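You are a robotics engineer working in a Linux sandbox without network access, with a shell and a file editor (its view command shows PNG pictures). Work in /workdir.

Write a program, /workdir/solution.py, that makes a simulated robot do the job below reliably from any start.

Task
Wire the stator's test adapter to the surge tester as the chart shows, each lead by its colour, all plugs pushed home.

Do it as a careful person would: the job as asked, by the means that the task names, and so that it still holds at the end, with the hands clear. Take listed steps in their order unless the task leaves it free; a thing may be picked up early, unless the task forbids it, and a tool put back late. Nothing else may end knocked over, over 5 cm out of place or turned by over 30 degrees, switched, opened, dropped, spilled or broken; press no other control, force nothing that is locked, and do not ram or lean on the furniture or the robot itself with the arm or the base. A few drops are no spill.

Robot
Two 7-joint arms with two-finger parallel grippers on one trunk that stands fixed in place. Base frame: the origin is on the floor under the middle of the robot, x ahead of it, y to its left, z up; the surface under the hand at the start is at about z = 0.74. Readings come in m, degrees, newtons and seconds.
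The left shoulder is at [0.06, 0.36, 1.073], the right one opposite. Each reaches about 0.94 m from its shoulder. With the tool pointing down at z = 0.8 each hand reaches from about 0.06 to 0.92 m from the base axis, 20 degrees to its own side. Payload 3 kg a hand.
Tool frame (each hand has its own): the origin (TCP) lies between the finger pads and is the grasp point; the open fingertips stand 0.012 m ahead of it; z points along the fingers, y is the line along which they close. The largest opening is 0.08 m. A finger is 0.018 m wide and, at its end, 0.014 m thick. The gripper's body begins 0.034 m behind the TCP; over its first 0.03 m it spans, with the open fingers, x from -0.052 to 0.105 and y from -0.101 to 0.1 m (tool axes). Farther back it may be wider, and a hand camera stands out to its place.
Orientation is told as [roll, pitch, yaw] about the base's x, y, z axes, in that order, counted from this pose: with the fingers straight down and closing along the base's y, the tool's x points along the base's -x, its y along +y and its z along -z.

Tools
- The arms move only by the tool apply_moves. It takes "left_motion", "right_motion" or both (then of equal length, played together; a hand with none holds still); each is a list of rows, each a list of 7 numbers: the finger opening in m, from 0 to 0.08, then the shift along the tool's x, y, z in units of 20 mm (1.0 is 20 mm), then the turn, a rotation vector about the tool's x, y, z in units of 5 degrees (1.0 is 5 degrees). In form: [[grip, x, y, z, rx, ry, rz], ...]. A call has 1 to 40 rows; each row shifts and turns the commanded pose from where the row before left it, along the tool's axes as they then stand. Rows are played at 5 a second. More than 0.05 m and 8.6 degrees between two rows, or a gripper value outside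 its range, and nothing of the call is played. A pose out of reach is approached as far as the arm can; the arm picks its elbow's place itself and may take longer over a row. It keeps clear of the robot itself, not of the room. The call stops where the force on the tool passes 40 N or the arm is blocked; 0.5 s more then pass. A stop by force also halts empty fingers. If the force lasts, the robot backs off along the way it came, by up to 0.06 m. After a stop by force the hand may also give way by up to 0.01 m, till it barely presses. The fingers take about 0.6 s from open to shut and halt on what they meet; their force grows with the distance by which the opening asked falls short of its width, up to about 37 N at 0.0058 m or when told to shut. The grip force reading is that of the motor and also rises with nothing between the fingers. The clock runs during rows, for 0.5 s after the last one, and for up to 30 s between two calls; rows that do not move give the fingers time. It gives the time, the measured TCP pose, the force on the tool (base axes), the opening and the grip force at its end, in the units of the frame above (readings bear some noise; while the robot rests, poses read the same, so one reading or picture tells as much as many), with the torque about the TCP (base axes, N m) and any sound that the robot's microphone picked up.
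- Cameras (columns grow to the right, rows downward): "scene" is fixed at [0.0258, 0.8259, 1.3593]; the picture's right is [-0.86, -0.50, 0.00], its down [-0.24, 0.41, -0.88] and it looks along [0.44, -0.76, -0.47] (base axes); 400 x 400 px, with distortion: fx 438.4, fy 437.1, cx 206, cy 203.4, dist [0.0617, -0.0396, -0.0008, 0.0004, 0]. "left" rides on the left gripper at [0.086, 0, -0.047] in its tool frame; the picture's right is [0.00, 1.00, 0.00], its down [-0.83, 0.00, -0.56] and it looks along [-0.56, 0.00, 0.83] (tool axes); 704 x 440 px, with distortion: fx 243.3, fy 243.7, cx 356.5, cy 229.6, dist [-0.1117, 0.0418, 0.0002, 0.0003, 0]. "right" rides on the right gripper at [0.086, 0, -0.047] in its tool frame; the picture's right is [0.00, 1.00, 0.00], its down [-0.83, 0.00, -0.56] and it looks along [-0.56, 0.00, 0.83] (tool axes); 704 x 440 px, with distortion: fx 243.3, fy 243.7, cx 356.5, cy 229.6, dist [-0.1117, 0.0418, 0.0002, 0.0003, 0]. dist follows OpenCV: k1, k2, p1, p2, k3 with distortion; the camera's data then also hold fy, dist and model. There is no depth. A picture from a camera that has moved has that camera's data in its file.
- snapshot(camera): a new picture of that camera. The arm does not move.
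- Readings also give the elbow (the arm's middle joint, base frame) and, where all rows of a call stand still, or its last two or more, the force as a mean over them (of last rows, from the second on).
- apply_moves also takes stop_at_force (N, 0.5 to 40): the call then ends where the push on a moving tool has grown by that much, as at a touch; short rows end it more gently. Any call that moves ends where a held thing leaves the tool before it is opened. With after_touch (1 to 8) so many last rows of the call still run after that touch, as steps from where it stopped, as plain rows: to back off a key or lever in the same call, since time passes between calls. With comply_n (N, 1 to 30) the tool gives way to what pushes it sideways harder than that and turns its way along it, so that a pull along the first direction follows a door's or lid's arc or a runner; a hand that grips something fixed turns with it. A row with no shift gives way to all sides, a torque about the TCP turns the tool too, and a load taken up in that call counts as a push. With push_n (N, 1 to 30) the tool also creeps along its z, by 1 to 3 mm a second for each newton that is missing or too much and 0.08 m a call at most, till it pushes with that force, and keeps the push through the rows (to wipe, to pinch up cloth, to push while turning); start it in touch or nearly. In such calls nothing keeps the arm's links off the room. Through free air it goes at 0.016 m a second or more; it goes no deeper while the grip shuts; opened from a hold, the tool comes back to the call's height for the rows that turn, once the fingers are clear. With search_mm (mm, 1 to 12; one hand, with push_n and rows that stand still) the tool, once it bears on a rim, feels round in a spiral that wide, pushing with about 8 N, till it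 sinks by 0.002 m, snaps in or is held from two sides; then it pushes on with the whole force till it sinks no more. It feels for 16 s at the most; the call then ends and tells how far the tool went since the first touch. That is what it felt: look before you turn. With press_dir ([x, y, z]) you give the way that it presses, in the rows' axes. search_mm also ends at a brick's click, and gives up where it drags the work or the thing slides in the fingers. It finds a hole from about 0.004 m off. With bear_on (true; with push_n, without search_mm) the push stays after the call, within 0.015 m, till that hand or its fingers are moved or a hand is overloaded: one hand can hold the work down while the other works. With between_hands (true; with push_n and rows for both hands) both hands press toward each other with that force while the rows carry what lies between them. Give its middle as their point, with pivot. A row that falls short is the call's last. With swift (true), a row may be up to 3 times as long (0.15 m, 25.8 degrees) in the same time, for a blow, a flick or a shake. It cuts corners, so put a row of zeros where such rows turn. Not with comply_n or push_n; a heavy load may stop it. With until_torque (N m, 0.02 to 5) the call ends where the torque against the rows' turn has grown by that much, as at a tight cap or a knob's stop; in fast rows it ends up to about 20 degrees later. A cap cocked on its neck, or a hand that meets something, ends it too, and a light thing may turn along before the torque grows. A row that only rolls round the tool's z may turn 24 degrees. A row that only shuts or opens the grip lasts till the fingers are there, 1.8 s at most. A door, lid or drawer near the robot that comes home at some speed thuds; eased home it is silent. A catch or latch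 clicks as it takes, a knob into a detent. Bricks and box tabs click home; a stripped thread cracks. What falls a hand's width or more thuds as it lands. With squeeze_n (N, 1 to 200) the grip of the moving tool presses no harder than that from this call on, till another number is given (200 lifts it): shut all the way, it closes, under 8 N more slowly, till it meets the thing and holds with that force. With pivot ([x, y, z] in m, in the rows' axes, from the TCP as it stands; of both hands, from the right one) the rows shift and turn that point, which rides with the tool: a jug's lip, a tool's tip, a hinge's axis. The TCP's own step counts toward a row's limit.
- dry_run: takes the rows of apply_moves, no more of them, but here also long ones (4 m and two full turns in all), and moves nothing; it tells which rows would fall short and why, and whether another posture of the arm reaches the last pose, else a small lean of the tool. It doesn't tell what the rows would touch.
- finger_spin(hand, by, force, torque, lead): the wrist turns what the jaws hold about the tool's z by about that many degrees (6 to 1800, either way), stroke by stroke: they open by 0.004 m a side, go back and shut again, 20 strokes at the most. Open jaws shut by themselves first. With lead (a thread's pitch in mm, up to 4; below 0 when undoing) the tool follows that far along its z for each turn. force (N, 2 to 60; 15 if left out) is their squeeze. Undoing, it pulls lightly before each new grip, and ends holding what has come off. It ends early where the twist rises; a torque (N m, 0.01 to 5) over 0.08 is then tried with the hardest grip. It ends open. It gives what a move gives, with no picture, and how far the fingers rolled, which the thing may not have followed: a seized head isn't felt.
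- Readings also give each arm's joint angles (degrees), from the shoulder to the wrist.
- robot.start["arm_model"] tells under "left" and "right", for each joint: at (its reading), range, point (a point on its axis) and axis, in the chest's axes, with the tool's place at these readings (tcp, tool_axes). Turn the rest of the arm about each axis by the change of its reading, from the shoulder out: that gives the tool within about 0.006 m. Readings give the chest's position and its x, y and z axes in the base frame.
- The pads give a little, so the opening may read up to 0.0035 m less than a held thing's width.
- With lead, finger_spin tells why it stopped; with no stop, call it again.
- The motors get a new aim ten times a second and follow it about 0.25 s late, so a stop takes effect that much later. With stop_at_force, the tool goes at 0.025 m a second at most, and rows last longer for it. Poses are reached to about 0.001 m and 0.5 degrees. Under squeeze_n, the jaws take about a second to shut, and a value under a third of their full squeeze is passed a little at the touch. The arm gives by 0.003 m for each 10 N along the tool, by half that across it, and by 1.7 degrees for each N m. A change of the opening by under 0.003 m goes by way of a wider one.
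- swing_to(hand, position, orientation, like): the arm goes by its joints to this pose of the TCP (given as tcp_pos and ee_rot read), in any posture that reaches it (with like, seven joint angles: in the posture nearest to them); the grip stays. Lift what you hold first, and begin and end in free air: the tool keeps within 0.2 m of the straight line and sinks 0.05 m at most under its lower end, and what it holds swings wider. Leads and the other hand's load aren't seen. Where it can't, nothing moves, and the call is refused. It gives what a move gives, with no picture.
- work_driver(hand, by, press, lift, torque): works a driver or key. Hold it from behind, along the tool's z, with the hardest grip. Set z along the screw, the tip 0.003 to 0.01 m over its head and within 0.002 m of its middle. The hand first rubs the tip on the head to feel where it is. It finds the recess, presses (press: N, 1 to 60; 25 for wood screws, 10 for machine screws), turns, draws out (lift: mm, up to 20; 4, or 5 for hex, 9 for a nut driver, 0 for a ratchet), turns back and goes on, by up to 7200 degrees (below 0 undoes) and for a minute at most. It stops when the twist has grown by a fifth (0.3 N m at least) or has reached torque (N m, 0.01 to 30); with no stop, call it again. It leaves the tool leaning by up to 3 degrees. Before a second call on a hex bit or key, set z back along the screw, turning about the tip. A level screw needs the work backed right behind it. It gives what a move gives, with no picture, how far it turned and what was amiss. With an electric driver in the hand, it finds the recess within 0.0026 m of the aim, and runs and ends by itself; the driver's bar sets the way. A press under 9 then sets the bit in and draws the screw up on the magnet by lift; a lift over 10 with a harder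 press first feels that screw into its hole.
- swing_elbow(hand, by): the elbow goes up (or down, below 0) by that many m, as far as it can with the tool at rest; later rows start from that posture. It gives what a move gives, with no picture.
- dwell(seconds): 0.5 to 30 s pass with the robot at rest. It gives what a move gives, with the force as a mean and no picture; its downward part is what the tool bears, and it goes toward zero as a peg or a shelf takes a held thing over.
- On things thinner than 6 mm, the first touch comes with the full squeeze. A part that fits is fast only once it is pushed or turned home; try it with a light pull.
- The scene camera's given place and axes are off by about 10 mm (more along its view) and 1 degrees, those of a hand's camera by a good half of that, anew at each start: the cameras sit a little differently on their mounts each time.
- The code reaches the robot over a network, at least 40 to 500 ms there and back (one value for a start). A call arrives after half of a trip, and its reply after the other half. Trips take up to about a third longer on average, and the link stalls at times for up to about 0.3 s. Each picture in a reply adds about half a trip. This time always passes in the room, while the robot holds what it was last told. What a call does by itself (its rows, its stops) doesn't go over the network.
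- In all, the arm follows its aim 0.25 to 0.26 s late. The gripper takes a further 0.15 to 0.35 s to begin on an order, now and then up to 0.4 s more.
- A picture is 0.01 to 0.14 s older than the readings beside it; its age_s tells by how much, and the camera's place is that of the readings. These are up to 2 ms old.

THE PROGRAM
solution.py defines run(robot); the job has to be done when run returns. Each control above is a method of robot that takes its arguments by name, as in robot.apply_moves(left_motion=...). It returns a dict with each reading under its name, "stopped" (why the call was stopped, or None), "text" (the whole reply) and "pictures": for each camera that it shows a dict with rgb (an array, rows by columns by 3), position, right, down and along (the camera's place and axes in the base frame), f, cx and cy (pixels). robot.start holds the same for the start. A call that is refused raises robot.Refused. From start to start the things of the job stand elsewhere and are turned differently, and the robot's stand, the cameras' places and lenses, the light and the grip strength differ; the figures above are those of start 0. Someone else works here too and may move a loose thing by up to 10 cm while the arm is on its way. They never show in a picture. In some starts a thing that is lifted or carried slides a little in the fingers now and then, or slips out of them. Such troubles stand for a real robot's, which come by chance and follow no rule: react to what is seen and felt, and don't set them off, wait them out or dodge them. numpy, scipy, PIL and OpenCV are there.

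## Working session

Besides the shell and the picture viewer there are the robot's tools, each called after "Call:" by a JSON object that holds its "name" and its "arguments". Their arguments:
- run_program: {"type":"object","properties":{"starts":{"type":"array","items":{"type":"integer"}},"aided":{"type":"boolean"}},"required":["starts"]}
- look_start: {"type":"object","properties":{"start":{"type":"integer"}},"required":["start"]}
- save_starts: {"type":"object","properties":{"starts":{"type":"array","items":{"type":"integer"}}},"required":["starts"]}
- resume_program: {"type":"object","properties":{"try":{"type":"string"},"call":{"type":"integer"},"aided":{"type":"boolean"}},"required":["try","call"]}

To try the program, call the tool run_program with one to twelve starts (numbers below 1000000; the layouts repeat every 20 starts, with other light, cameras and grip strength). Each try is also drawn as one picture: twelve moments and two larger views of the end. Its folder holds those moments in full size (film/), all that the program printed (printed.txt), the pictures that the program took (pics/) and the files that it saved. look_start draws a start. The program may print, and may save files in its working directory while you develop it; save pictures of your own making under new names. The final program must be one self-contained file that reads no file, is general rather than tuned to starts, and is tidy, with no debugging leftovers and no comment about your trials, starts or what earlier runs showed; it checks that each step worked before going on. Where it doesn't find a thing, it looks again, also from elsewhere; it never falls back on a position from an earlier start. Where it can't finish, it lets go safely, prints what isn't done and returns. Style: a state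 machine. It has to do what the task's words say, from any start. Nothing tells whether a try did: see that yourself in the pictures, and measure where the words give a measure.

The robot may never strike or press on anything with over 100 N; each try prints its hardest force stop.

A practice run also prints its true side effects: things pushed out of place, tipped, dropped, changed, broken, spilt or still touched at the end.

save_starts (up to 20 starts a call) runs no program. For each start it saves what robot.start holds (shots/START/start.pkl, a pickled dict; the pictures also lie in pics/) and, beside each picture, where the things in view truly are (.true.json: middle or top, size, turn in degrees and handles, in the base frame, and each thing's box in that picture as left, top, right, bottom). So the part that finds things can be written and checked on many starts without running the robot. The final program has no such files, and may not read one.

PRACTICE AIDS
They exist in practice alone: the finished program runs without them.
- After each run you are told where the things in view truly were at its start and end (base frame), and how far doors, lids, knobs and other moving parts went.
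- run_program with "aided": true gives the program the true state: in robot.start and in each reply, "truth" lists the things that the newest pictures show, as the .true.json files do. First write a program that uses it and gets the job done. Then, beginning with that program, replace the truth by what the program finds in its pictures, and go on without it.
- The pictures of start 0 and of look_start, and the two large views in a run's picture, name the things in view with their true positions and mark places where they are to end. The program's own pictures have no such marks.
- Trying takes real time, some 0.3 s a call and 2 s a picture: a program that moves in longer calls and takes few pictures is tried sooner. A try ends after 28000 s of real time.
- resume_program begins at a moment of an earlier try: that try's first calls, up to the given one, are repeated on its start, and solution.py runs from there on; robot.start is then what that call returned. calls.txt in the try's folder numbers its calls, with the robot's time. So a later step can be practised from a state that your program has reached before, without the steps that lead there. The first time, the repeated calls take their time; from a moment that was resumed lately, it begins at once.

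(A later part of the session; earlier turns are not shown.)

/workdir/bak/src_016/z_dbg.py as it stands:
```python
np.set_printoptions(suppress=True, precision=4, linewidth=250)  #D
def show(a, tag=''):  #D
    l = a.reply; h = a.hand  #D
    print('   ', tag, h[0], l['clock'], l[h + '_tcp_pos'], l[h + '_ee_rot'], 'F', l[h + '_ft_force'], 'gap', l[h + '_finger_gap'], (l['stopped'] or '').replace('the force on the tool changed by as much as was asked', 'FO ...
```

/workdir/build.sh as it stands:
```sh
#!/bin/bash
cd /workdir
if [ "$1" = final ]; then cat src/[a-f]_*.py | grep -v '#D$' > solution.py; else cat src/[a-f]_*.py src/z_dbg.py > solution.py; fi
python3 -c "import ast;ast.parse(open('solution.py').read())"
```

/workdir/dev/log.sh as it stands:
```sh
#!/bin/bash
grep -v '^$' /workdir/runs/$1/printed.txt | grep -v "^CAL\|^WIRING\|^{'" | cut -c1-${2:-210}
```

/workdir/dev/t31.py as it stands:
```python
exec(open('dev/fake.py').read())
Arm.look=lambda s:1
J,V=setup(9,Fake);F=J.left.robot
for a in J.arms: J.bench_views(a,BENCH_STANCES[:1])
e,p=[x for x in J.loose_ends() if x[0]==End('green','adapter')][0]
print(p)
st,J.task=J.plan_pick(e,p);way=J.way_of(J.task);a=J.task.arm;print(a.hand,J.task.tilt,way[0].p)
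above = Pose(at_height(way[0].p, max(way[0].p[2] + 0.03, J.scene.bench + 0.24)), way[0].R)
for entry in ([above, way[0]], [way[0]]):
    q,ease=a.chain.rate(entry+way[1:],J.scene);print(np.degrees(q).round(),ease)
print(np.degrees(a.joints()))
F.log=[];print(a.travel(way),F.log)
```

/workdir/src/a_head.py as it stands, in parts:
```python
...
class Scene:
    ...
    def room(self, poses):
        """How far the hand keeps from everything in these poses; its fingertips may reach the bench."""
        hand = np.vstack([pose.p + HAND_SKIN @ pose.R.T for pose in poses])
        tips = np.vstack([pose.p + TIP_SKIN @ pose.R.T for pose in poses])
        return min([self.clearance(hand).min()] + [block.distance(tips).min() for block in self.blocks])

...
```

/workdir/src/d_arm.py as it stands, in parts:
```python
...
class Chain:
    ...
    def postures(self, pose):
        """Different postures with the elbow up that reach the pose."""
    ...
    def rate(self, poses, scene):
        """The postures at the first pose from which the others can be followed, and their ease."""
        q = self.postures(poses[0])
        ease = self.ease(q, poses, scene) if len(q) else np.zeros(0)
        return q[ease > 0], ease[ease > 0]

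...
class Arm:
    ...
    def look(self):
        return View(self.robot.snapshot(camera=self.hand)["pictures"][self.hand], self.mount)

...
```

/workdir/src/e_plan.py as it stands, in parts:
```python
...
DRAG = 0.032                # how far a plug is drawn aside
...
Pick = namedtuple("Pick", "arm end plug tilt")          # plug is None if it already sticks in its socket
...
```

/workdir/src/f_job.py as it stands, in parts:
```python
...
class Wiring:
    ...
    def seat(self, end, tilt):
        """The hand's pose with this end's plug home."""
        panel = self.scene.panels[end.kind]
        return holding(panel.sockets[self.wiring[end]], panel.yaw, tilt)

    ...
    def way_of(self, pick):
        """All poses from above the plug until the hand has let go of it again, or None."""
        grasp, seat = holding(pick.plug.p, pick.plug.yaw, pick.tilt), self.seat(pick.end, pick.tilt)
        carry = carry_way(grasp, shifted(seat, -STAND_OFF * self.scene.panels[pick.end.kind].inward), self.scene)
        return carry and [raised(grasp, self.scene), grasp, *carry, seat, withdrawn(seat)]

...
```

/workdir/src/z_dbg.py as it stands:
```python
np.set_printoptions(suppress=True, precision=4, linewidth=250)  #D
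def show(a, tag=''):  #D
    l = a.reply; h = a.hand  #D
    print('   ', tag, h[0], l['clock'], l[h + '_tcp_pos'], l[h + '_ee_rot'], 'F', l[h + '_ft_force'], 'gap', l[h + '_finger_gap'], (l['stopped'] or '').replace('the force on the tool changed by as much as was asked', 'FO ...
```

```bash
cd /workdir && cat >> dev/t31.py <<'EOF'
for tilt in (0,5,10,20,28,35):
    w=J.way_of(Pick(None,e,p,tilt));s=J.seat(e,tilt)
    print(tilt,J.scene.room([s]),w and [x.round(0) for x in a.chain.rate(w,J.scene)[1:]], w and np.degrees(a.chain.rate(w,J.scene)[0]).round())
q=a.chain.postures(way[1]);print(np.degrees(q).round())
EOF
python3 dev/t31.py | tail -n +6; dev/log.sh 007_start9 150 | tail -22
```

```text
False ['S', 'S']
0 0.008062257748298485 [array([19., 21., 22., 23.])] [[-101.  -41.   94.  158.   70.   44.   19.]
 [  80.   50.  -86.  158.   75.   52.   16.]
 [  81.   60.  -86.  157.   81.   62.   14.]
 [  81.   69.  -86.  157.   85.   70.   14.]]
5 0.011930415438733818 [array([18., 20., 21., 21., 21.])] [[-98. -44.  95. 159.  72.  42.  21.]
 [ 83.  54. -85. 159.  78.  50.  18.]
 [ 84.  61. -85. 158.  81.  57.  17.]
 [ 84.  60. -85. 158.  81.  56.  17.]
 [ 84.  68. -85. 158.  85.  63.  16.]]
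10 0.01572514115476885 [array([18., 20., 20.])] [[-95. -48.  97. 160.  74.  39.  23.]
 [ 86.  58. -83. 159.  80.  49.  21.]
 [ 87.  67. -83. 159.  84.  57.  19.]]
20 0.015438524693018707 [array([17.])] [[ 91.  66. -79. 160.  82.  45.  27.]]
28 0.014419812910838853 [array([19., 13.])] [[ 32.  24. -29. 141. 138. -26. -48.]
 [ 29.  23. -26. 142. 135. -26. -45.]]
35 0.0137447143651864 [array([20., 20.])] [[ 49.  33. -44. 139. 148. -24. -52.]
 [ 49.  32. -43. 140. 146. -24. -50.]]
[[ -17.   19.   -7.  152.  -92.   15. -206.]
 [ -21.   19.   -4.  153.  -92.   16. -206.]
 [  -7.   20.  -18.  152.  -90.   12. -206.]
 [ -11.   19.  -14.  152.  -91.   14. -206.]
 [  -8.   32.   11.  147.   94.  -26.   -5.]
 [ -15.   32.   17.  147.   91.  -29.   -4.]
 [   4.   21.  -27.  152.  -88.    9. -206.]
 [  -2.   31.    5.  147.   96.  -23.   -6.]
 [   4.   31.    0.  146.  100.  -20.   -8.]
 [   8.   22.  -32.  153.  -87.    7. -206.]
 [  16.   33.  -12.  142.  116.  -15.  -23.]
 [  12.   32.   -8.  144.  108.  -17.  -15.]
 [  13.   32.   -9.  144.  110.  -16.  -17.]
 [  13.   32.   -9.  144.  110.  -16.  -17.]
 [  28.   38.  -42.  134. -160.  -13. -117.]
 [  32.   39.  -49.  137. -139.  -14. -141.]
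 [  33.   31.  -30.  159.   49.   -7.   46.]
 [  36.   33.  -29.  155.   71.   -5.   28.]
 [  35.   32.  -29.  156.   68.   -5.   30.]
 [  48.   38.  -38.  153.   85.    3.   18.]
 [  52.   40.  -41.  153.   87.    6.   17.]
 [  52.   40.  -42.  153.   87.    6.   17.]
 [  65.   50.  -51.  153.   93.   18.   17.]
 [  74.   61.  -57.  153.   97.   30.   19.]]
True
 l 9.5 [0.4131, 0.3081, 0.9842] [-0.1, -25.1, 10.4] err [-0.8  0.1  0.3] F [-0.7, -0.1, -0.3] gap 0.0798 [59, -57, -57, 168, -78, 53, 73]  
refused it found no way there; nothing moved
refused it found no way there; nothing moved
True
 l 13.0 [0.4141, 0.4583, 0.9636] [-0.2, -25.1, -14.8] err [ 0.2  0.3 -0.3] F [0.6, -0.4, 0.1] gap 0.0798 [34, -54, -71, 167, -67, 34, 7]  
False l 22.9 [0.5418, 0.494, 1.2399] [0.0, 0.0, 15.4] err [-0.2  0.5 -0.1] F [0.6, 0.2, -0.1] gap 0.0798 [-19, -11, 3, 106, 0, 85, -1]  
True l 28.4 [0.4838, -0.0054, 0.911] [0.2, -8.1, 31.9] err [ 0.2 -0.8 -0.5] F [-0.4, -0.5, -0.3] gap 0.0798 [8, 18, 35, 125, -27, 41, 94]  
True l 36.4 [0.4717, 0.0581, 0.8436] [0.1, -31.9, -0.1] err [-0.3  0.1 -0.3] F [0.3, 0.1, 0.0] gap 0.0798 [97, 33, -43, 143, 56, -7, 5]  
True l 39.8 [0.4603, 0.0743, 0.9521] [19.8, 0.1, -0.1] err [ 0.4  0.1 -0. ] F [-0.3, 0.2, 0.4] gap 0.0798 [104, 15, -66, 128, -2, 58, 39]  
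True l 43.6 [0.4666, -0.246, 0.9255] [-20.0, -4.8, -20.1] err [ 1.   0.  -1.6] F [0.3, -0.7, 0.1] gap 0.0798 [77, 38, -28, 94, 45, 44, 5]  
True
 l 48.3 [0.424, 0.1792, 0.9821] [-0.1, 14.8, 0.2] err [ 0.1  1.2 -1.8] F [-0.7, -0.7, 0.5] gap 0.0798 [74, -15, -50, 142, -5, 62, 30]  
park l 52.7 [0.4207, 0.5796, 1.1194] [0.2, 0.0, 19.8] err [ 0.7 -0.4 -0.6] F [-0.8, 0.5, 0.3] gap 0.0798 [37, -47, -54, 134, -37, 80, 20]  
 r 56.8 [0.4291, -0.1509, 0.9511] [-0.2, -10.1, 0.0] err [-0.9 -0.9  1.1] F [0.3, 0.1, -0.6] gap 0.0799 [12, -14, 19, 156, -2, 28, 33]  
True r 60.6 [0.4968, 0.1272, 0.8952] [-0.1, -8.1, -32.0] err [-0.8 -0.5  0.2] F [0.6, 0.4, 0.2] gap 0.0799 [29, 32, 23, 103, -27, 49, 99]  
True r 64.7 [0.4965, 0.0025, 0.8956] [0.0, -8.1, 32.0] err [-1.1  0.1  0.6] F [0.7, 0.3, 0.0] gap 0.0799 [2, 20, 37, 129, -25, 30, 26]  
True r 69.0 [0.4859, 0.0654, 0.8269] [-0.1, -31.8, 0.1] err [ 0.   0.3 -0.5] F [0.3, -0.9, 0.6] gap 0.0799 [82, 34, -37, 126, -41, 8, 93]  
True r 72.8 [0.475, -0.2481, 0.9386] [19.9, 0.0, 0.1] err [-0.  -0.3  0.2] F [0.7, -0.6, -0.3] gap 0.0799 [84, -34, -80, 152, -23, 35, 25]  
True r 75.8 [0.4791, -0.2805, 0.9126] [-20.0, -4.8, -0.1] err [ 0.5 -0.3 -0.7] F [0.6, 0.1, -0.3] gap 0.0799 [78, -6, -63, 148, -40, 43, 48]  
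True
 r 78.3 [0.4385, -0.3843, 0.9706] [0.4, 15.0, 0.2] err [-0.5 -0.3  0.4] F [-1.0, -0.4, -0.4] gap 0.0799 [67, -34, -69, 144, -31, 70, 22]  
```

```bash
cd /workdir && ./build.sh
```

```text
(no output)
```

Call:
{"name": "run_program", "arguments": {"starts": [31,49,40,41,42,43]}}

```text
start 31: the program ran to its end; ended at 616 s after 317 calls; force stops 0; side effects: none; picture: runs/020_start31/film.png
truly, at the start (base frame, m): red test lead middle [0.52, -0.114, 0.743]; red plug middle [0.56, 0.184, 0.746], turned -97.0 degrees; red plug middle [0.459, -0.407, 0.746], turned -130.0 degrees; yellow test lead middle [0.479, -0.05, 0.743]; yellow plug middle [0.389, 0.235, 0.746], turned 0.0 degrees; yellow plug middle [0.518, -0.339, 0.746], turned -16.0 degrees; blue test lead middle [0.367, -0.107, 0.743]; blue plug middle [0.318, 0.19, 0.746], turned 138.0 degrees; blue plug middle [0.419, -0.405, 0.746], turned -91.0 degrees; green test lead middle [0.435, -0.064, 0.743]; green plug middle [0.443, 0.292, 0.746], turned 176.0 degrees; green plug middle [0.382, -0.417, 0.746], turned 175.0 degrees; wiring chart middle [0.673, 0.405, 0.873], turned -66.0 degrees
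truly, at the end (base frame, m): red test lead middle [0.431, -0.058, 0.758]; red plug middle [0.572, 0.11, 0.79], turned -39.0 degrees; red plug middle [0.572, -0.175, 0.79], turned 101.0 degrees; yellow test lead middle [0.425, -0.076, 0.76]; yellow plug middle [0.572, 0.065, 0.79], turned -1.0 degrees; yellow plug middle [0.572, -0.22, 0.79], turned -129.0 degrees; blue test lead middle [0.425, -0.124, 0.762]; blue plug middle [0.572, 0.02, 0.79], turned 7.0 degrees; blue plug middle [0.572, -0.265, 0.79], turned 37.0 degrees; green test lead middle [0.437, -0.098, 0.76]; green plug middle [0.572, 0.155, 0.79], turned 6.0 degrees; green plug middle [0.572, -0.355, 0.789], turned 160.0 degrees

start 49: the program ran to its end; ended at 643 s after 290 calls; force stops 0; side effects: none; picture: runs/020_start49/film.png
truly, at the start (base frame, m): red test lead middle [0.491, -0.119, 0.743]; red plug middle [0.495, 0.183, 0.746], turned -168.0 degrees; red plug middle [0.482, -0.421, 0.746], turned -124.0 degrees; yellow test lead middle [0.43, -0.045, 0.743]; yellow plug middle [0.42, 0.257, 0.746], turned -160.0 degrees; yellow plug middle [0.434, -0.347, 0.746], turned -114.0 degrees; blue test lead middle [0.35, -0.06, 0.743]; blue plug middle [0.348, 0.242, 0.746], turned -47.0 degrees; blue plug middle [0.338, -0.361, 0.746], turned -115.0 degrees; green test lead middle [0.341, -0.158, 0.742]; green plug middle [0.283, 0.192, 0.746], turned -52.0 degrees; green plug middle [0.388, -0.506, 0.746], turned -104.0 degrees; wiring chart middle [0.638, 0.416, 0.873], turned -75.0 degrees
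truly, at the end (base frame, m): red test lead middle [0.428, -0.042, 0.759]; red plug middle [0.572, 0.11, 0.79], turned -73.0 degrees; red plug middle [0.572, -0.175, 0.79], turned 104.0 degrees; yellow test lead middle [0.426, -0.068, 0.759]; yellow plug middle [0.572, 0.065, 0.79], turned -69.0 degrees; yellow plug middle [0.572, -0.22, 0.79], turned -122.0 degrees; blue test lead middle [0.426, -0.123, 0.759]; blue plug middle [0.572, 0.02, 0.79], turned 71.0 degrees; blue plug middle [0.572, -0.265, 0.79], turned 126.0 degrees; green test lead middle [0.437, -0.102, 0.763]; green plug middle [0.572, 0.155, 0.79], turned -97.0 degrees; green plug middle [0.572, -0.355, 0.79], turned -89.0 degrees

start 40: the program ran to its end; ended at 606 s after 273 calls; force stops 0; side effects: none; picture: runs/020_start40/film.png
truly, at the start (base frame, m): red test lead middle [0.443, -0.015, 0.742]; red plug middle [0.412, 0.285, 0.746], turned 58.0 degrees; red plug middle [0.496, -0.313, 0.746], turned 99.0 degrees; yellow test lead middle [0.487, -0.087, 0.743]; yellow plug middle [0.423, 0.208, 0.746], turned 157.0 degrees; yellow plug middle [0.547, -0.384, 0.746], turned -103.0 degrees; blue test lead middle [0.347, -0.075, 0.743]; blue plug middle [0.326, 0.226, 0.746], turned -36.0 degrees; blue plug middle [0.362, -0.376, 0.746], turned -139.0 degrees; green test lead middle [0.433, -0.217, 0.742]; green plug middle [0.375, 0.135, 0.746], turned -116.0 degrees; green plug middle [0.485, -0.57, 0.746], turned -146.0 degrees; wiring chart middle [0.617, 0.377, 0.873], turned -87.0 degrees
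truly, at the end (base frame, m): red test lead middle [0.432, -0.039, 0.761]; red plug middle [0.572, 0.11, 0.79], turned 24.0 degrees; red plug middle [0.572, -0.175, 0.79], turned -99.0 degrees; yellow test lead middle [0.427, -0.067, 0.758]; yellow plug middle [0.572, 0.065, 0.79], turned 36.0 degrees; yellow plug middle [0.572, -0.22, 0.79], turned -94.0 degrees; blue test lead middle [0.425, -0.123, 0.762]; blue plug middle [0.572, 0.02, 0.79], turned 10.0 degrees; blue plug middle [0.572, -0.265, 0.79], turned 150.0 degrees; green test lead middle [0.436, -0.096, 0.76]; green plug middle [0.572, 0.155, 0.79], turned 72.0 degrees; green plug middle [0.572, -0.355, 0.79], turned 20.0 degrees

start 41: the program ran to its end; ended at 783 s after 378 calls; force stops 0; side effects: none; picture: runs/020_start41/film.png
truly, at the start (base frame, m): red test lead middle [0.62, -0.122, 0.743]; red plug middle [0.623, 0.183, 0.746], turned 101.0 degrees; red plug middle [0.661, -0.42, 0.746], turned 151.0 degrees; yellow test lead middle [0.537, 0.011, 0.743]; yellow plug middle [0.531, 0.314, 0.746], turned 119.0 degrees; yellow plug middle [0.575, -0.289, 0.746], turned 88.0 degrees; blue test lead middle [0.547, -0.098, 0.743]; blue plug middle [0.544, 0.204, 0.746], turned -43.0 degrees; blue plug middle [0.545, -0.4, 0.746], turned -143.0 degrees; green test lead middle [0.473, -0.01, 0.742]; green plug middle [0.498, 0.347, 0.746], turned -133.0 degrees; green plug middle [0.442, -0.365, 0.746], turned -160.0 degrees
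truly, at the end (base frame, m): red test lead middle [0.489, -0.019, 0.76]; red plug middle [0.622, 0.16, 0.79], turned -84.0 degrees; red plug middle [0.622, -0.125, 0.79], turned -109.0 degrees; yellow test lead middle [0.472, -0.034, 0.76]; yellow plug middle [0.622, 0.115, 0.79], turned -55.0 degrees; yellow plug middle [0.622, -0.17, 0.79], turned -161.0 degrees; blue test lead middle [0.481, -0.059, 0.759]; blue plug middle [0.622, 0.07, 0.79], turned 87.0 degrees; blue plug middle [0.622, -0.215, 0.79], turned -147.0 degrees; green test lead middle [0.485, -0.05, 0.761]; green plug middle [0.622, 0.205, 0.79], turned 102.0 degrees; green plug middle [0.622, -0.305, 0.79], turned 168.0 degrees

start 42: the program ran to its end; ended at 681 s after 351 calls; force stops 0; side effects: none; picture: runs/020_start42/film.png
truly, at the start (base frame, m): red test lead middle [0.561, -0.13, 0.743]; red plug middle [0.557, 0.172, 0.746], turned 3.0 degrees; red plug middle [0.559, -0.432, 0.746], turned 0.0 degrees; yellow test lead middle [0.608, -0.306, 0.743]; yellow plug middle [0.544, -0.011, 0.747], turned -77.0 degrees; yellow plug middle [0.666, -0.602, 0.746], turned 172.0 degrees; blue test lead middle [0.508, -0.264, 0.743]; blue plug middle [0.467, 0.035, 0.746], turned -32.0 degrees; blue plug middle [0.543, -0.564, 0.746], turned -136.0 degrees; green test lead middle [0.423, -0.3, 0.742]; green plug middle [0.376, 0.054, 0.746], turned -122.0 degrees; green plug middle [0.464, -0.654, 0.746], turned -149.0 degrees
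truly, at the end (base frame, m): red test lead middle [0.533, -0.11, 0.756]; red plug middle [0.671, 0.01, 0.79], turned 78.0 degrees; red plug middle [0.672, -0.275, 0.79], turned -167.0 degrees; yellow test lead middle [0.588, -0.146, 0.758]; yellow plug middle [0.672, -0.035, 0.791], turned 159.0 degrees; yellow plug middle [0.672, -0.32, 0.79], turned -150.0 degrees; blue test lead middle [0.526, -0.227, 0.759]; blue plug middle [0.672, -0.08, 0.79], turned 77.0 degrees; blue plug middle [0.672, -0.365, 0.79], turned 160.0 degrees; green test lead middle [0.544, -0.209, 0.76]; green plug middle [0.672, 0.055, 0.79], turned 79.0 degrees; green plug middle [0.672, -0.455, 0.79], turned -159.0 degrees

start 43: the program ran to its end; ended at 588 s after 315 calls; force stops 0; side effects: none; picture: runs/020_start43/film.png
truly, at the start (base frame, m): red test lead middle [0.58, -0.095, 0.743]; red plug middle [0.542, 0.205, 0.746], turned -160.0 degrees; red plug middle [0.613, -0.395, 0.746], turned -116.0 degrees; yellow test lead middle [0.512, -0.086, 0.743]; yellow plug middle [0.423, 0.189, 0.746], turned -124.0 degrees; yellow plug middle [0.562, -0.38, 0.746], turned -105.0 degrees; blue test lead middle [0.397, -0.043, 0.743]; blue plug middle [0.398, 0.259, 0.746], turned -17.0 degrees; blue plug middle [0.391, -0.345, 0.746], turned -166.0 degrees; green test lead middle [0.481, -0.045, 0.743]; green plug middle [0.437, 0.309, 0.746], turned 34.0 degrees; green plug middle [0.508, -0.401, 0.746], turned 146.0 degrees; wiring chart middle [0.694, 0.42, 0.873], turned -73.0 degrees
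truly, at the end (base frame, m): red test lead middle [0.482, -0.01, 0.758]; red plug middle [0.622, 0.16, 0.79], turned -49.0 degrees; red plug middle [0.622, -0.125, 0.79], turned 178.0 degrees; yellow test lead middle [0.476, -0.039, 0.76]; yellow plug middle [0.622, 0.115, 0.79], turned 80.0 degrees; yellow plug middle [0.622, -0.17, 0.79], turned -112.0 degrees; blue test lead middle [0.475, -0.069, 0.762]; blue plug middle [0.622, 0.07, 0.79], turned -103.0 degrees; blue plug middle [0.622, -0.215, 0.79], turned -110.0 degrees; green test lead middle [0.488, -0.047, 0.76]; green plug middle [0.622, 0.205, 0.79], turned 38.0 degrees; green plug middle [0.622, -0.305, 0.79], turned -89.0 degrees
```

```bash
cd /workdir && cat > dev/odd.sh <<'EOF'
#!/bin/bash
# anomalies only
for r in "$@"; do echo "== $r: $(grep -c '^SURVEY' runs/$r/printed.txt) rounds; S$(grep -c '^SWEEP' runs/$r/printed.txt) D$(grep -c '^DRAG' runs/$r/printed.txt) P$(grep -c '^PICK' runs/$r/printed.txt) R$(grep -c '^PRESS' runs/$r/printed.txt) via$(grep -c '^    via' runs/$r/printed.txt)"
grep -v '^$' runs/$r/printed.txt | grep "Trouble\|DRY\|REFUSED\|STOPPED\|no view\|held up\|searched\|MOVED\|Not done\|All four\|shut again\|to spot\|set down\|Traceback\|Error\|heard: [^s]\|pushed short \([3-9]\|[1-9][0-9]\)" | sed 's/stopped in row/row/; s/ (left hand)//; s/ (right hand)//' | cut -c1-${W:-200}; done
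EOF
chmod +x dev/odd.sh; dev/odd.sh $(cd runs; ls -d 020_*)
```

```text
== 020_start31: 12 rounds; S3 D1 P8 R0 via2
All four leads are wired as the chart shows, with all eight plugs home.
== 020_start40: 9 rounds; S1 D0 P8 R0 via2
All four leads are wired as the chart shows, with all eight plugs home.
== 020_start41: 15 rounds; S6 D0 P8 R1 via2
    pushed short 6.4 r 381.8 [0.6001, -0.1703, 0.8001] [0.2, -19.8, 0.4] F [-1.0, 0.2, 0.3] gap 0.0122 row 14: FORCE 
All four leads are wired as the chart shows, with all eight plugs home.
== 020_start42: 15 rounds; S1 D3 P11 R0 via0
   no view left [ 0.6043 -0.3838  0.9065]
Trouble in grasp: something lies under the fingers
Trouble in grasp: something lies under the fingers
Trouble in drag: no plug under the fingers
Trouble in grasp: something lies under the fingers
    pushed short 4.1 r 565.8 [0.6529, -0.4543, 0.7987] [-0.3, -19.7, 0.1] F [-3.2, -1.3, -1.8] gap 0.0119 row 20: FORCE ['heard: snap']
All four leads are wired as the chart shows, with all eight plugs home.
== 020_start43: 12 rounds; S2 D2 P8 R0 via1
All four leads are wired as the chart shows, with all eight plugs home.
== 020_start49: 10 rounds; S2 D0 P8 R0 via0
    pushed short 12.0 r 536.5 [0.545, 0.1558, 0.8014] [-0.1, -27.9, -0.2] F [-1.2, -1.3, 0.9] gap 0.012 row 14: FORCE 
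    searched short -0.2 r 541.5 [0.5572, 0.1556, 0.8018] [-0.9, -27.5, 0.0] F [-1.0, -0.9, 0.1] gap 0.012 row 5: it sank and bears again, or is held from two sides ['the right tool went since the firs
All four leads are wired as the chart shows, with all eight plugs home.
```

```bash
cd /workdir && dev/log.sh 020_start42 200 | grep -v "carried" | sed 's/stopped in row/row/'
```

```text
   no view left [ 0.6043 -0.3838  0.9065]
SURVEY 1 63.6 y(0.542 0.001 104 0.01) y(0.669 -0.615 -78 0.01) g(0.466 -0.666 -84 0.01) r(0.560 -0.445 -90 0.02) b(0.545 -0.576 -83 0.02) r(0.557 0.185 91 0.02) b(0.466 0.049 98 0.02) g(0.375 0.067 98
    rt:0.79/0/0 ya:0.79/0/3 bt:0.83/0/1 ba:0.86/0/3 yt:0.88/41/1 ra:0.90/27/3 gt:1.37/0/1 ga:1.43/0/3
SWEEP right red tester [0.567 0.102 0.757] [0.507  0.102  0.7561]
SURVEY 2 95.1 y(0.669 -0.614 -79 0.01) g(0.466 -0.666 -84 0.01) r(0.560 -0.445 -90 0.02) r(0.504 0.186 91 0.02) b(0.545 -0.576 -83 0.02) g(0.375 0.067 98 0.02) b(0.466 0.049 98 0.03) y(0.532 0.000 107
    ya:0.80/0/3 rt:0.80/0/1 bt:0.83/0/1 ba:0.86/0/3 ra:0.91/28/3 yt:0.92/50/1 gt:1.37/0/1 ga:1.43/0/3
PICK right yellow adapter 20
    close y(0.669 -0.614 -80 0.01)
    shut r 113.0 [0.6632, -0.5863, 0.756] [0.0, -20.0, -79.7] F [-0.1, -0.2, -0.9] gap 0.0117  
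    pushed short 1.4 r 129.2 [0.6558, -0.3195, 0.7993] [0.0, -20.1, -0.3] F [0.1, -0.4, -0.7] gap 0.0117 row 20 (right hand): FORCE ['heard: snap']
    OUT adapter y -0.5
SURVEY 3 143.9 g(0.466 -0.666 -84 0.01) r(0.560 -0.445 -90 0.01) b(0.545 -0.576 -83 0.02) r(0.504 0.185 94 0.02) y(0.511 -0.016 172 0.02) g(0.375 0.068 98 0.02) b(0.466 0.049 98 0.02)
    rt:0.80/0/1 yt:0.81/49/1 bt:0.83/0/1 ba:0.86/0/3 ra:0.92/30/3 gt:1.37/0/1 ga:1.43/0/3
PICK left red tester 28
    close r(0.503 0.186 94 0.01)
    touched l 159.4 [0.5048, 0.1589, 0.7553] [0.4, -28.1, 94.0] F [-0.1, -0.3, -0.7] gap 0.023 row 13 (left hand): FORCE 
    shut l 162.1 [0.5048, 0.1588, 0.7562] [0.4, -28.0, 94.0] F [-0.3, 0.4, 0.0] gap 0.0119  
    pushed short -1.8 l 179.5 [0.6588, 0.0103, 0.7999] [0.1, -27.5, -0.4] F [-12.5, 0.9, 2.6] gap 0.0119  ['heard: snap']
    OUT tester r -0.4
SURVEY 4 192.6 g(0.466 -0.666 -84 0.01) r(0.560 -0.422 -89 0.01) b(0.545 -0.576 -83 0.02) y(0.490 -0.007 -173 0.02) g(0.375 0.068 98 0.02) b(0.466 0.049 97 0.02)
    ra:0.79/33/3 bt:0.83/0/1 yt:0.84/56/1 ba:0.86/0/3 gt:1.37/0/1 ga:1.43/0/3
PICK right red adapter 20
    close r(0.559 -0.421 -90 0.03)
    shut r 213.1 [0.5595, -0.3938, 0.7584] [-0.2, -20.3, -89.7] F [0.6, 0.2, 0.4] gap 0.0122  
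    pushed short 0.8 r 229.2 [0.6564, -0.2753, 0.8016] [-0.4, -19.8, 0.2] F [-0.8, 0.4, -0.6] gap 0.0121 row 22 (right hand): FORCE ['heard: snap']
    OUT adapter r -0.2
SURVEY 5 243.6 g(0.466 -0.666 -84 0.01) b(0.545 -0.576 -84 0.02) y(0.489 -0.010 -173 0.02) g(0.375 0.068 98 0.02) b(0.468 0.049 83 0.03)
    bt:0.86/0/1 yt:0.86/85/1 ba:0.88/0/3 gt:1.37/0/1 ga:1.43/0/3
PICK right blue tester 28
    close b(0.467 0.049 83 0.01) b(0.297 0.045 -76 0.18)
    shut r 261.8 [0.463, 0.0226, 0.7555] [-0.3, -28.1, 83.5] F [0.1, -0.3, -0.1] gap 0.012  
    pushed short -1.9 r 280.1 [0.6589, -0.0799, 0.7991] [0.0, -27.7, -0.3] F [-1.2, 0.2, 0.7] gap 0.012 row 24 (right hand): FORCE ['heard: snap']
    OUT tester b -1.0
SURVEY 6 296.9 g(0.466 -0.666 -84 0.01) b(0.545 -0.564 -79 0.01) y(0.489 -0.010 -173 0.02) g(0.375 0.068 98 0.02)
    ba:0.67/0/3 yt:0.86/80/1 gt:1.37/0/1 ga:1.43/0/3
PICK right blue adapter 20
    close b(0.544 -0.564 -80 0.02)
    shut r 314.6 [0.5391, -0.5374, 0.7556] [0.3, -19.8, -80.4] F [-0.3, 0.7, 0.6] gap 0.012  
    pushed short -0.2 r 331.4 [0.6573, -0.3645, 0.7986] [-0.2, -19.7, 0.0] F [-1.2, -0.5, -0.3] gap 0.012 row 23 (right hand): FORCE ['heard: snap']
    OUT adapter b -0.9
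SURVEY 7 345.8 g(0.466 -0.666 -84 0.01) y(0.488 -0.010 -173 0.02) g(0.375 0.067 98 0.02)
    yt:0.86/80/1 gt:1.37/0/1 ga:1.43/0/3
PICK left yellow tester 28
    close y(0.488 -0.009 -174 0.02)
    touched l 360.1 [0.5159, -0.0069, 0.7732] [0.2, -26.6, -174.0] F [-2.1, -0.7, 3.3] gap 0.023 row 5 (left hand): FORCE 
Trouble in grasp: something lies under the fingers
SURVEY 8 367.6 g(0.466 -0.666 -84 0.01) y(0.489 -0.010 -173 0.02) g(0.375 0.068 98 0.02)
    yt:1.01/84/1 gt:1.37/0/1 ga:1.43/0/3
DRAG left yellow tester [ 0.5042 -0.0136  0.7685] [0.5002 0.0181 0.7685]
    touched l 383.4 [0.5041, -0.0146, 0.7681] [0.0, -28.0, -82.8] F [0.2, -0.5, 1.0] gap 0.0001 row 13 (left hand): FORCE 
SURVEY 9 392.0 g(0.466 -0.666 -84 0.01) y(0.481 0.021 175 0.01) g(0.375 0.068 98 0.02)
    yt:1.02/74/1 gt:1.37/0/1 ga:1.43/0/3
PICK right yellow tester 28
    close y(0.481 0.022 174 0.01)
    touched r 411.9 [0.5091, 0.0189, 0.7724] [0.2, -27.2, 173.8] F [-2.2, -0.4, 2.0] gap 0.0227 row 5 (right hand): FORCE 
Trouble in grasp: something lies under the fingers
SURVEY 10 424.9 g(0.466 -0.666 -84 0.01) y(0.481 0.021 175 0.01) g(0.375 0.068 98 0.02)
    yt:1.17/76/1 gt:1.37/0/1 ga:1.43/0/3
DRAG left yellow tester [0.4954 0.0134 0.7685] [0.4983 0.0453 0.7685]
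Trouble in drag: no plug under the fingers
SURVEY 11 443.8 g(0.466 -0.666 -84 0.01) g(0.375 0.067 98 0.02) y(0.481 0.022 174 0.04)
    yt:1.32/66/1 gt:1.37/0/1 ga:1.43/0/3
PICK right yellow tester 28
    close y(0.481 0.022 174 0.01)
    touched r 463.9 [0.5082, 0.019, 0.7708] [0.1, -26.9, 174.6] F [-1.8, -0.1, 1.7] gap 0.0232 row 6 (right hand): FORCE 
Trouble in grasp: something lies under the fingers
SURVEY 12 477.0 g(0.466 -0.666 -84 0.01) g(0.375 0.067 98 0.02) y(0.481 0.022 174 0.04)
    gt:1.37/0/1 ga:1.43/0/3 yt:1.47/66/1
PICK right green tester 28
    close g(0.374 0.067 98 0.02)
    shut r 495.9 [0.3773, 0.0381, 0.7569] [0.2, -28.4, 98.0] F [-0.5, -0.4, -0.1] gap 0.012  
    pushed short 1.0 r 515.0 [0.6559, 0.0554, 0.8004] [-0.2, -28.0, -0.3] F [-1.4, -0.2, 0.4] gap 0.012 row 20 (right hand): FORCE ['heard: snap']
    OUT tester g -0.8
SURVEY 13 532.3 g(0.454 -0.558 -83 0.01) y(0.482 0.022 174 0.03)
    ga:1.13/0/3 yt:1.47/67/1
PICK right green adapter 20
    close g(0.453 -0.558 -83 0.02)
    shut r 550.0 [0.4483, -0.5275, 0.7557] [0.2, -19.8, -83.3] F [0.3, 0.5, 0.5] gap 0.0119  
    pushed short 4.1 r 565.8 [0.6529, -0.4543, 0.7987] [-0.3, -19.7, 0.1] F [-3.2, -1.3, -1.8] gap 0.0119 row 20 (right hand): FORCE ['heard: snap']
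    OUT adapter g -0.5
SURVEY 14 579.6 y(0.481 0.023 174 0.05)
    yt:1.47/68/1
DRAG left yellow tester [0.4957 0.015  0.7685] [0.499  0.0468 0.7685]
    touched l 593.1 [0.4962, 0.0146, 0.768] [-0.1, -28.0, -95.9] F [-0.5, -0.1, 0.2] gap 0.0001 row 14 (left hand): FORCE 
SURVEY 15 602.2 y(0.484 0.048 159 0.04)
    yt:1.24/1/1
PICK right yellow tester 28
    close y(0.482 0.047 160 0.01)
    shut r 625.6 [0.5088, 0.0392, 0.7569] [0.1, -27.8, 160.3] F [0.2, -0.1, 0.0] gap 0.0123  
    pushed short 0.1 r 646.0 [0.6569, -0.0345, 0.8007] [-0.6, -27.9, 0.1] F [-4.7, -2.1, 0.3] gap 0.0123 row 23 (right hand): FORCE ['heard: snap']
    OUT tester y -0.2
    OUT tester r 0.5 y -0.3 g -0.3 b -0.5
    OUT adapter r -0.3 y -0.3 g -0.6 b -0.7
All four leads are wired as the chart shows, with all eight plugs home.
```

View /workdir/runs/020_start42/film.png

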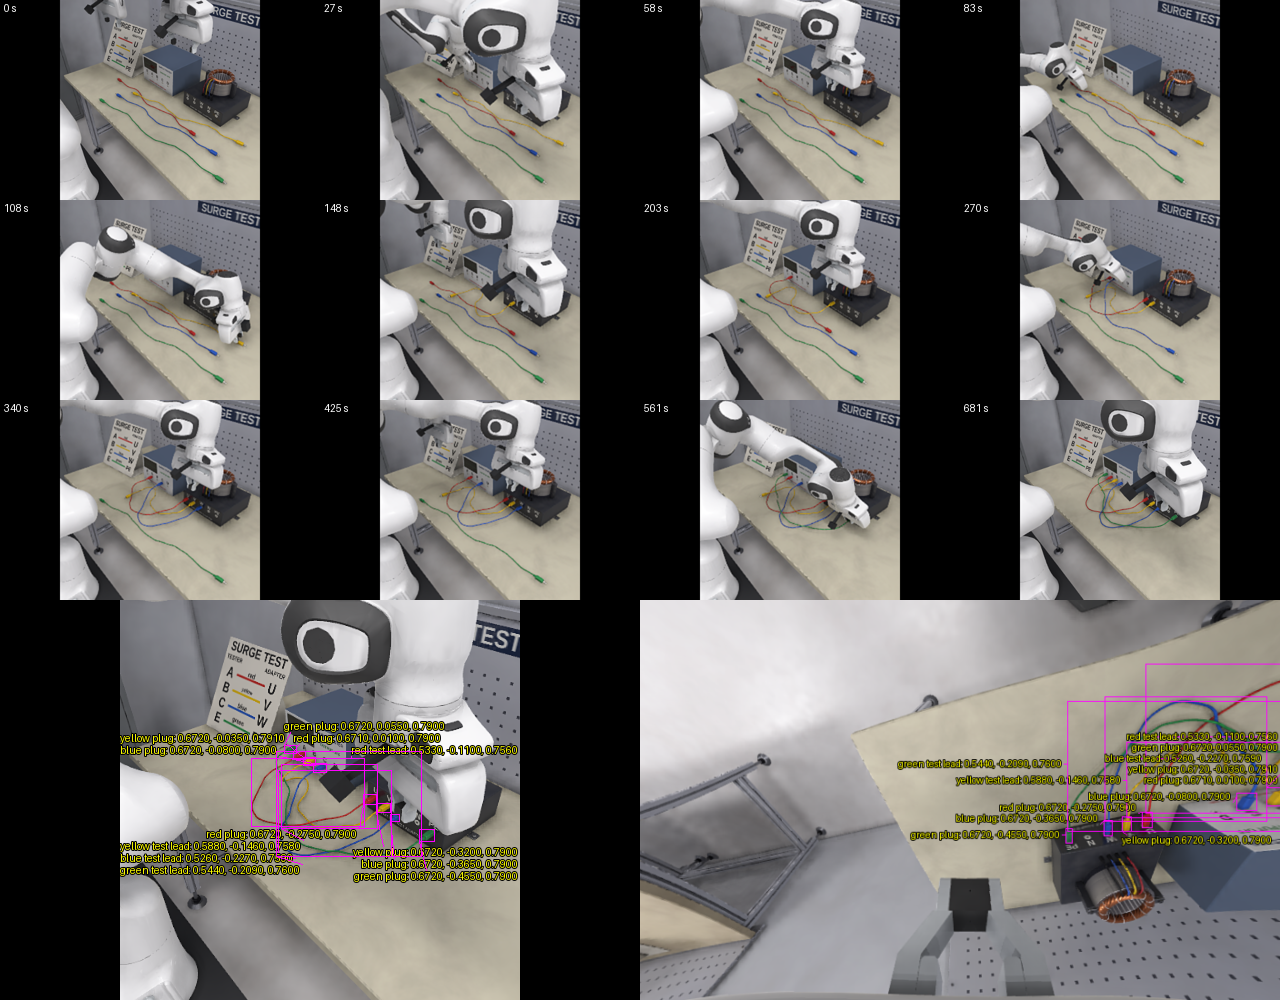

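```bash
cd /workdir && grep -n "snapshot" runs/020_start42/calls.txt | awk 'NR>28 && NR<75' | cut -c1-80 | tr '\n' ';' | sed 's/snapshot//g; s/camera=//g' | cut -c1-2500; ls runs/020_start42/pics | grep png | tr '\n' ' ' | cut -c1-1800; cat dev/mont.py dev/crop.py
```

```text
136:136 238.2 s ;139:139 243.7 s ;144:144 254.8 s ;150:150 272.3 s ;158:158 286.9 s ;161:161 291.5 s ;164:164 297.0 s ;169:169 307.6 s ;175:175 325.1 s ;182:182 337.7 s ;185:185 340.4 s ;188:188 346.0 s ;193:193 356.8 s ;199:199 367.8 s ;202:202 370.8 s ;213:213 392.1 s ;216:216 395.2 s ;221:221 408.6 s ;227:227 419.5 s ;230:230 425.0 s ;240:240 443.9 s ;243:243 447.0 s ;248:248 460.3 s ;254:254 471.7 s ;257:257 477.2 s ;262:262 489.1 s ;268:268 507.1 s ;277:277 521.7 s ;280:280 526.9 s ;283:283 532.5 s ;288:288 543.3 s ;294:294 560.0 s ;301:301 571.7 s ;304:304 574.3 s ;307:307 579.8 s ;318:318 602.4 s ;321:321 605.4 s ;326:326 618.7 s ;332:332 639.7 s ;339:339 653.5 s ;344:344 665.5 s ;349:349 676.1 s ;
000_left.png 000_right.png 000_scene.png 008_left.png 014_left.png 017_left.png 021_left.png 024_left.png 028_left.png 034_right.png 039_right.png 042_right.png 046_right.png 050_right.png 054_right.png 058_left.png 073_right.png 077_left.png 083_right.png 091_right.png 099_right.png 103_right.png 106_left.png 113_left.png 122_left.png 133_left.png 137_left.png 140_right.png 146_right.png 153_right.png 161_right.png 164_right.png 167_left.png 173_right.png 180_right.png 189_right.png 192_right.png 195_left.png 201_right.png 208_right.png 215_right.png 219_right.png 222_left.png 227_left.png 234_left.png 237_right.png 249_left.png 252_right.png 258_right.png 264_right.png 268_left.png 278_left.png 281_right.png 287_right.png 293_right.png 297_left.png 302_right.png 309_right.png 318_right.png 321_right.png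 325_left.png 330_right.png 336_right.png 344_right.png 347_right.png 350_left.png 362_left.png 365_right.png 370_right.png 377_right.png 384_right.png 390_left.png 395_right.png 
import sys,cv2,numpy as np
# mont.py out cols scale files...
out,cols,sc=sys.argv[1],int(sys.argv[2]),float(sys.argv[3])
ims=[]
for f in sys.argv[4:]:
    i=cv2.imread(f)
    if i.shape[:2]==(440,704): i=cv2.rotate(i,cv2.ROTATE_180)
    i=cv2.resize(i,None,fx=sc,fy=sc,interpolation=cv2.INTER_CUBIC if sc>1 else cv2.INTER_AREA)
    cv2.putText(i,f.split('/')[-1][:-4],(4,14),0,.5,(0,255,255),1); ims.append(i)
H=max(i.shape[0] for i in ims);W=max(i.shape[1] for i in ims)
ims=[cv2.copyMakeBorder(i,0,H-i.shape[0],0,W-i.shape[1],0) for i in ims]
while len(ims)%cols: ims.append(0*ims[0])
cv2.imwrite(out,np.vstack([np.hstack(ims[k:k+cols]) for k in range(0,len(ims),cols)]))
# crop.py out cols scale x0 y0 x1 y1 files (hand pictures, turned upright)
import sys,cv2,numpy as np
out,cols,sc=sys.argv[1],int(sys.argv[2]),float(sys.argv[3]);x0,y0,x1,y1=map(int,sys.argv[4:8])
ims=[]
for f in sys.argv[8:]:
    i=cv2.rotate(cv2.imread(f),cv2.ROTATE_180)[y0:y1,x0:x1]
    i=cv2.resize(i,None,fx=sc,fy=sc,interpolation=cv2.INTER_CUBIC)
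    cv2.putText(i,f.split('/')[-1][:-4],(4,14),0,.5,(0,255,255),1); ims.append(i)
while len(ims)%cols: ims.append(0*ims[0])
cv2.imwrite(out,np.vstack([np.hstack(ims[k:k+cols]) for k in range(0,len(ims),cols)]))
```

```bash
cd /workdir && P=runs/020_start42/pics; python3 dev/crop.py /tmp/a.png 3 1.4 200 100 500 380 $P/227_left.png $P/258_right.png $P/287_right.png $P/370_right.png $P/325_left.png $P/350_left.png
```

```text
(no output)
```

View /tmp/a.png

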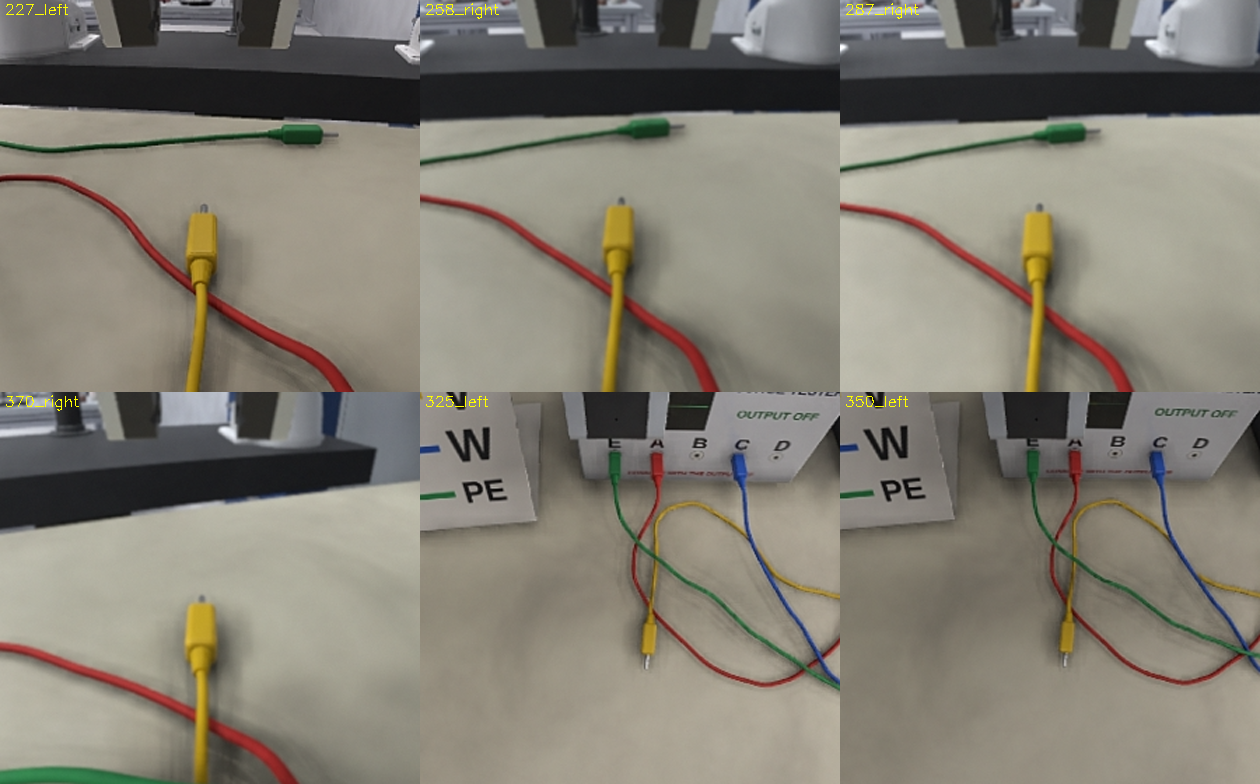

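```bash
cd /workdir && dev/log.sh 020_start41 230 | grep "^SURVEY [1-8] \|^SWEEP\|touched\|^    [a-z][at]:" | head -24 | sed 's/ 0\.0[0-9])/)/g'
```

```text
SURVEY 1 92.5 y(0.529 0.325 95) r(0.662 -0.434 -86) g(0.498 0.358 86) r(0.622 0.194 94) g(0.441 -0.379 -95) y(0.577 -0.303 -86) b(0.545 -0.414 -90) b(0.542 0.215 90)
    rt:0.63/0/0 ra:0.72/0/0 ba:0.76/0/1 yt:0.78/0/0 ya:0.90/38/0 bt:0.97/56/0 ga:1.28/0/3 gt:1.32/2/1
SWEEP left red tester [ 0.619  -0.052   0.7562] [ 0.485  -0.0525  0.7552]
SURVEY 2 121.0 r(0.607 0.156 45) r(0.650 -0.396 -77) y(0.530 0.322 90) g(0.441 -0.379 -95) g(0.498 0.358 86) y(0.574 -0.292 -61) b(0.547 -0.409 -83) b(0.547 0.207 70)
    rt:0.67/0/0 ra:0.75/0/0 ba:0.77/0/0 yt:0.79/0/0 ya:0.81/12/0 bt:0.94/44/0 ga:1.28/0/3 gt:1.31/0/1
SWEEP right red tester [0.5656 0.1021 0.7562] [0.4844 0.1018 0.7552]
    touched r 140.6 [0.5654, 0.1031, 0.7588] [0.0, -30.1, -0.1] F [0.4, -0.3, 1.2] gap 0.0002 stopped in row 10 (right hand): FORCE 
SURVEY 3 157.2 y(0.531 0.314 75) g(0.498 0.358 84) r(0.650 -0.397 -77) g(0.441 -0.379 -95) y(0.574 -0.292 -61) b(0.546 -0.410 -83) b(0.527 0.191 51) r(0.514 0.161 56)
    ba:0.79/0/0 yt:0.80/0/1 ra:0.81/0/0 ya:0.84/17/0 rt:0.97/130/1 bt:1.01/170/1B ga:1.29/0/3 gt:1.31/0/1
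SWEEP right blue adapter [ 0.547  -0.33    0.7562] [ 0.4861 -0.3302  0.7552]
SURVEY 4 186.4 y(0.531 0.314 75) r(0.651 -0.397 -77) g(0.441 -0.379 -95) g(0.498 0.358 83) y(0.574 -0.292 -61) b(0.482 -0.415 -94) b(0.527 0.191 51) r(0.517 0.161 55)
    ya:0.77/0/0 yt:0.80/0/1 ra:0.81/0/0 ba:0.82/0/3 rt:0.97/105/1 bt:1.04/163/1B ga:1.29/0/3 gt:1.31/0/1
SWEEP left yellow adapter [ 0.545  -0.22    0.7563] [ 0.485  -0.2202  0.7552]
    touched l 201.8 [0.5464, -0.2208, 0.7588] [-0.2, -33.9, 0.5] F [-0.8, -0.7, 1.7] gap 0.0001 stopped in row 10 (left hand): FORCE 
SURVEY 5 212.3 y(0.531 0.314 75) r(0.651 -0.396 -75) g(0.441 -0.379 -95) g(0.499 0.358 83) b(0.484 -0.427 -82) y(0.486 -0.303 -90) b(0.528 0.191 51) r(0.518 0.162 56)
    ra:0.82/0/0 yt:0.82/0/1 ba:0.84/0/3 ya:0.92/29/3 rt:0.98/114/1 bt:1.05/171/1B ga:1.32/5/3 gt:1.33/0/1
SWEEP right red adapter [ 0.615  -0.312   0.7563] [ 0.486  -0.3124  0.7552]
    touched r 232.9 [0.6148, -0.3117, 0.7596] [0.1, -34.1, 0.1] F [0.8, 0.0, 0.1] gap 0.0002 stopped in row 10 (right hand): FORCE 
SURVEY 6 251.8 y(0.531 0.314 75) r(0.650 -0.394 -71) g(0.499 0.358 83) g(0.441 -0.379 -95) b(0.483 -0.424 -75) y(0.470 -0.304 -98) b(0.528 0.192 51) r(0.514 0.161 58)
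    ra:0.82/0/0 yt:0.83/0/1 ba:0.84/0/3 rt:0.98/144/1 ya:1.05/67/3 bt:1.06/178/1B gt:1.33/0/1 ga:1.43/32/3
SWEEP right red adapter [ 0.613  -0.314   0.7563] [ 0.486  -0.3144  0.7552]
    touched r 267.2 [0.613, -0.3136, 0.7586] [0.1, -34.1, 0.2] F [0.2, 0.2, 1.1] gap 0.0002 stopped in row 9 (right hand): FORCE 
SURVEY 7 286.2 y(0.531 0.314 75) g(0.499 0.358 83) r(0.499 -0.426 -110) g(0.442 -0.379 -92) b(0.483 -0.424 -75) y(0.470 -0.305 -93) b(0.527 0.192 52) r(0.518 0.162 57)
    yt:0.83/0/1 ra:0.88/11/3B ba:0.89/11/3B rt:0.99/113/1 ya:1.01/50/3 bt:1.06/172/1B gt:1.33/0/1 ga:1.43/31/3
```

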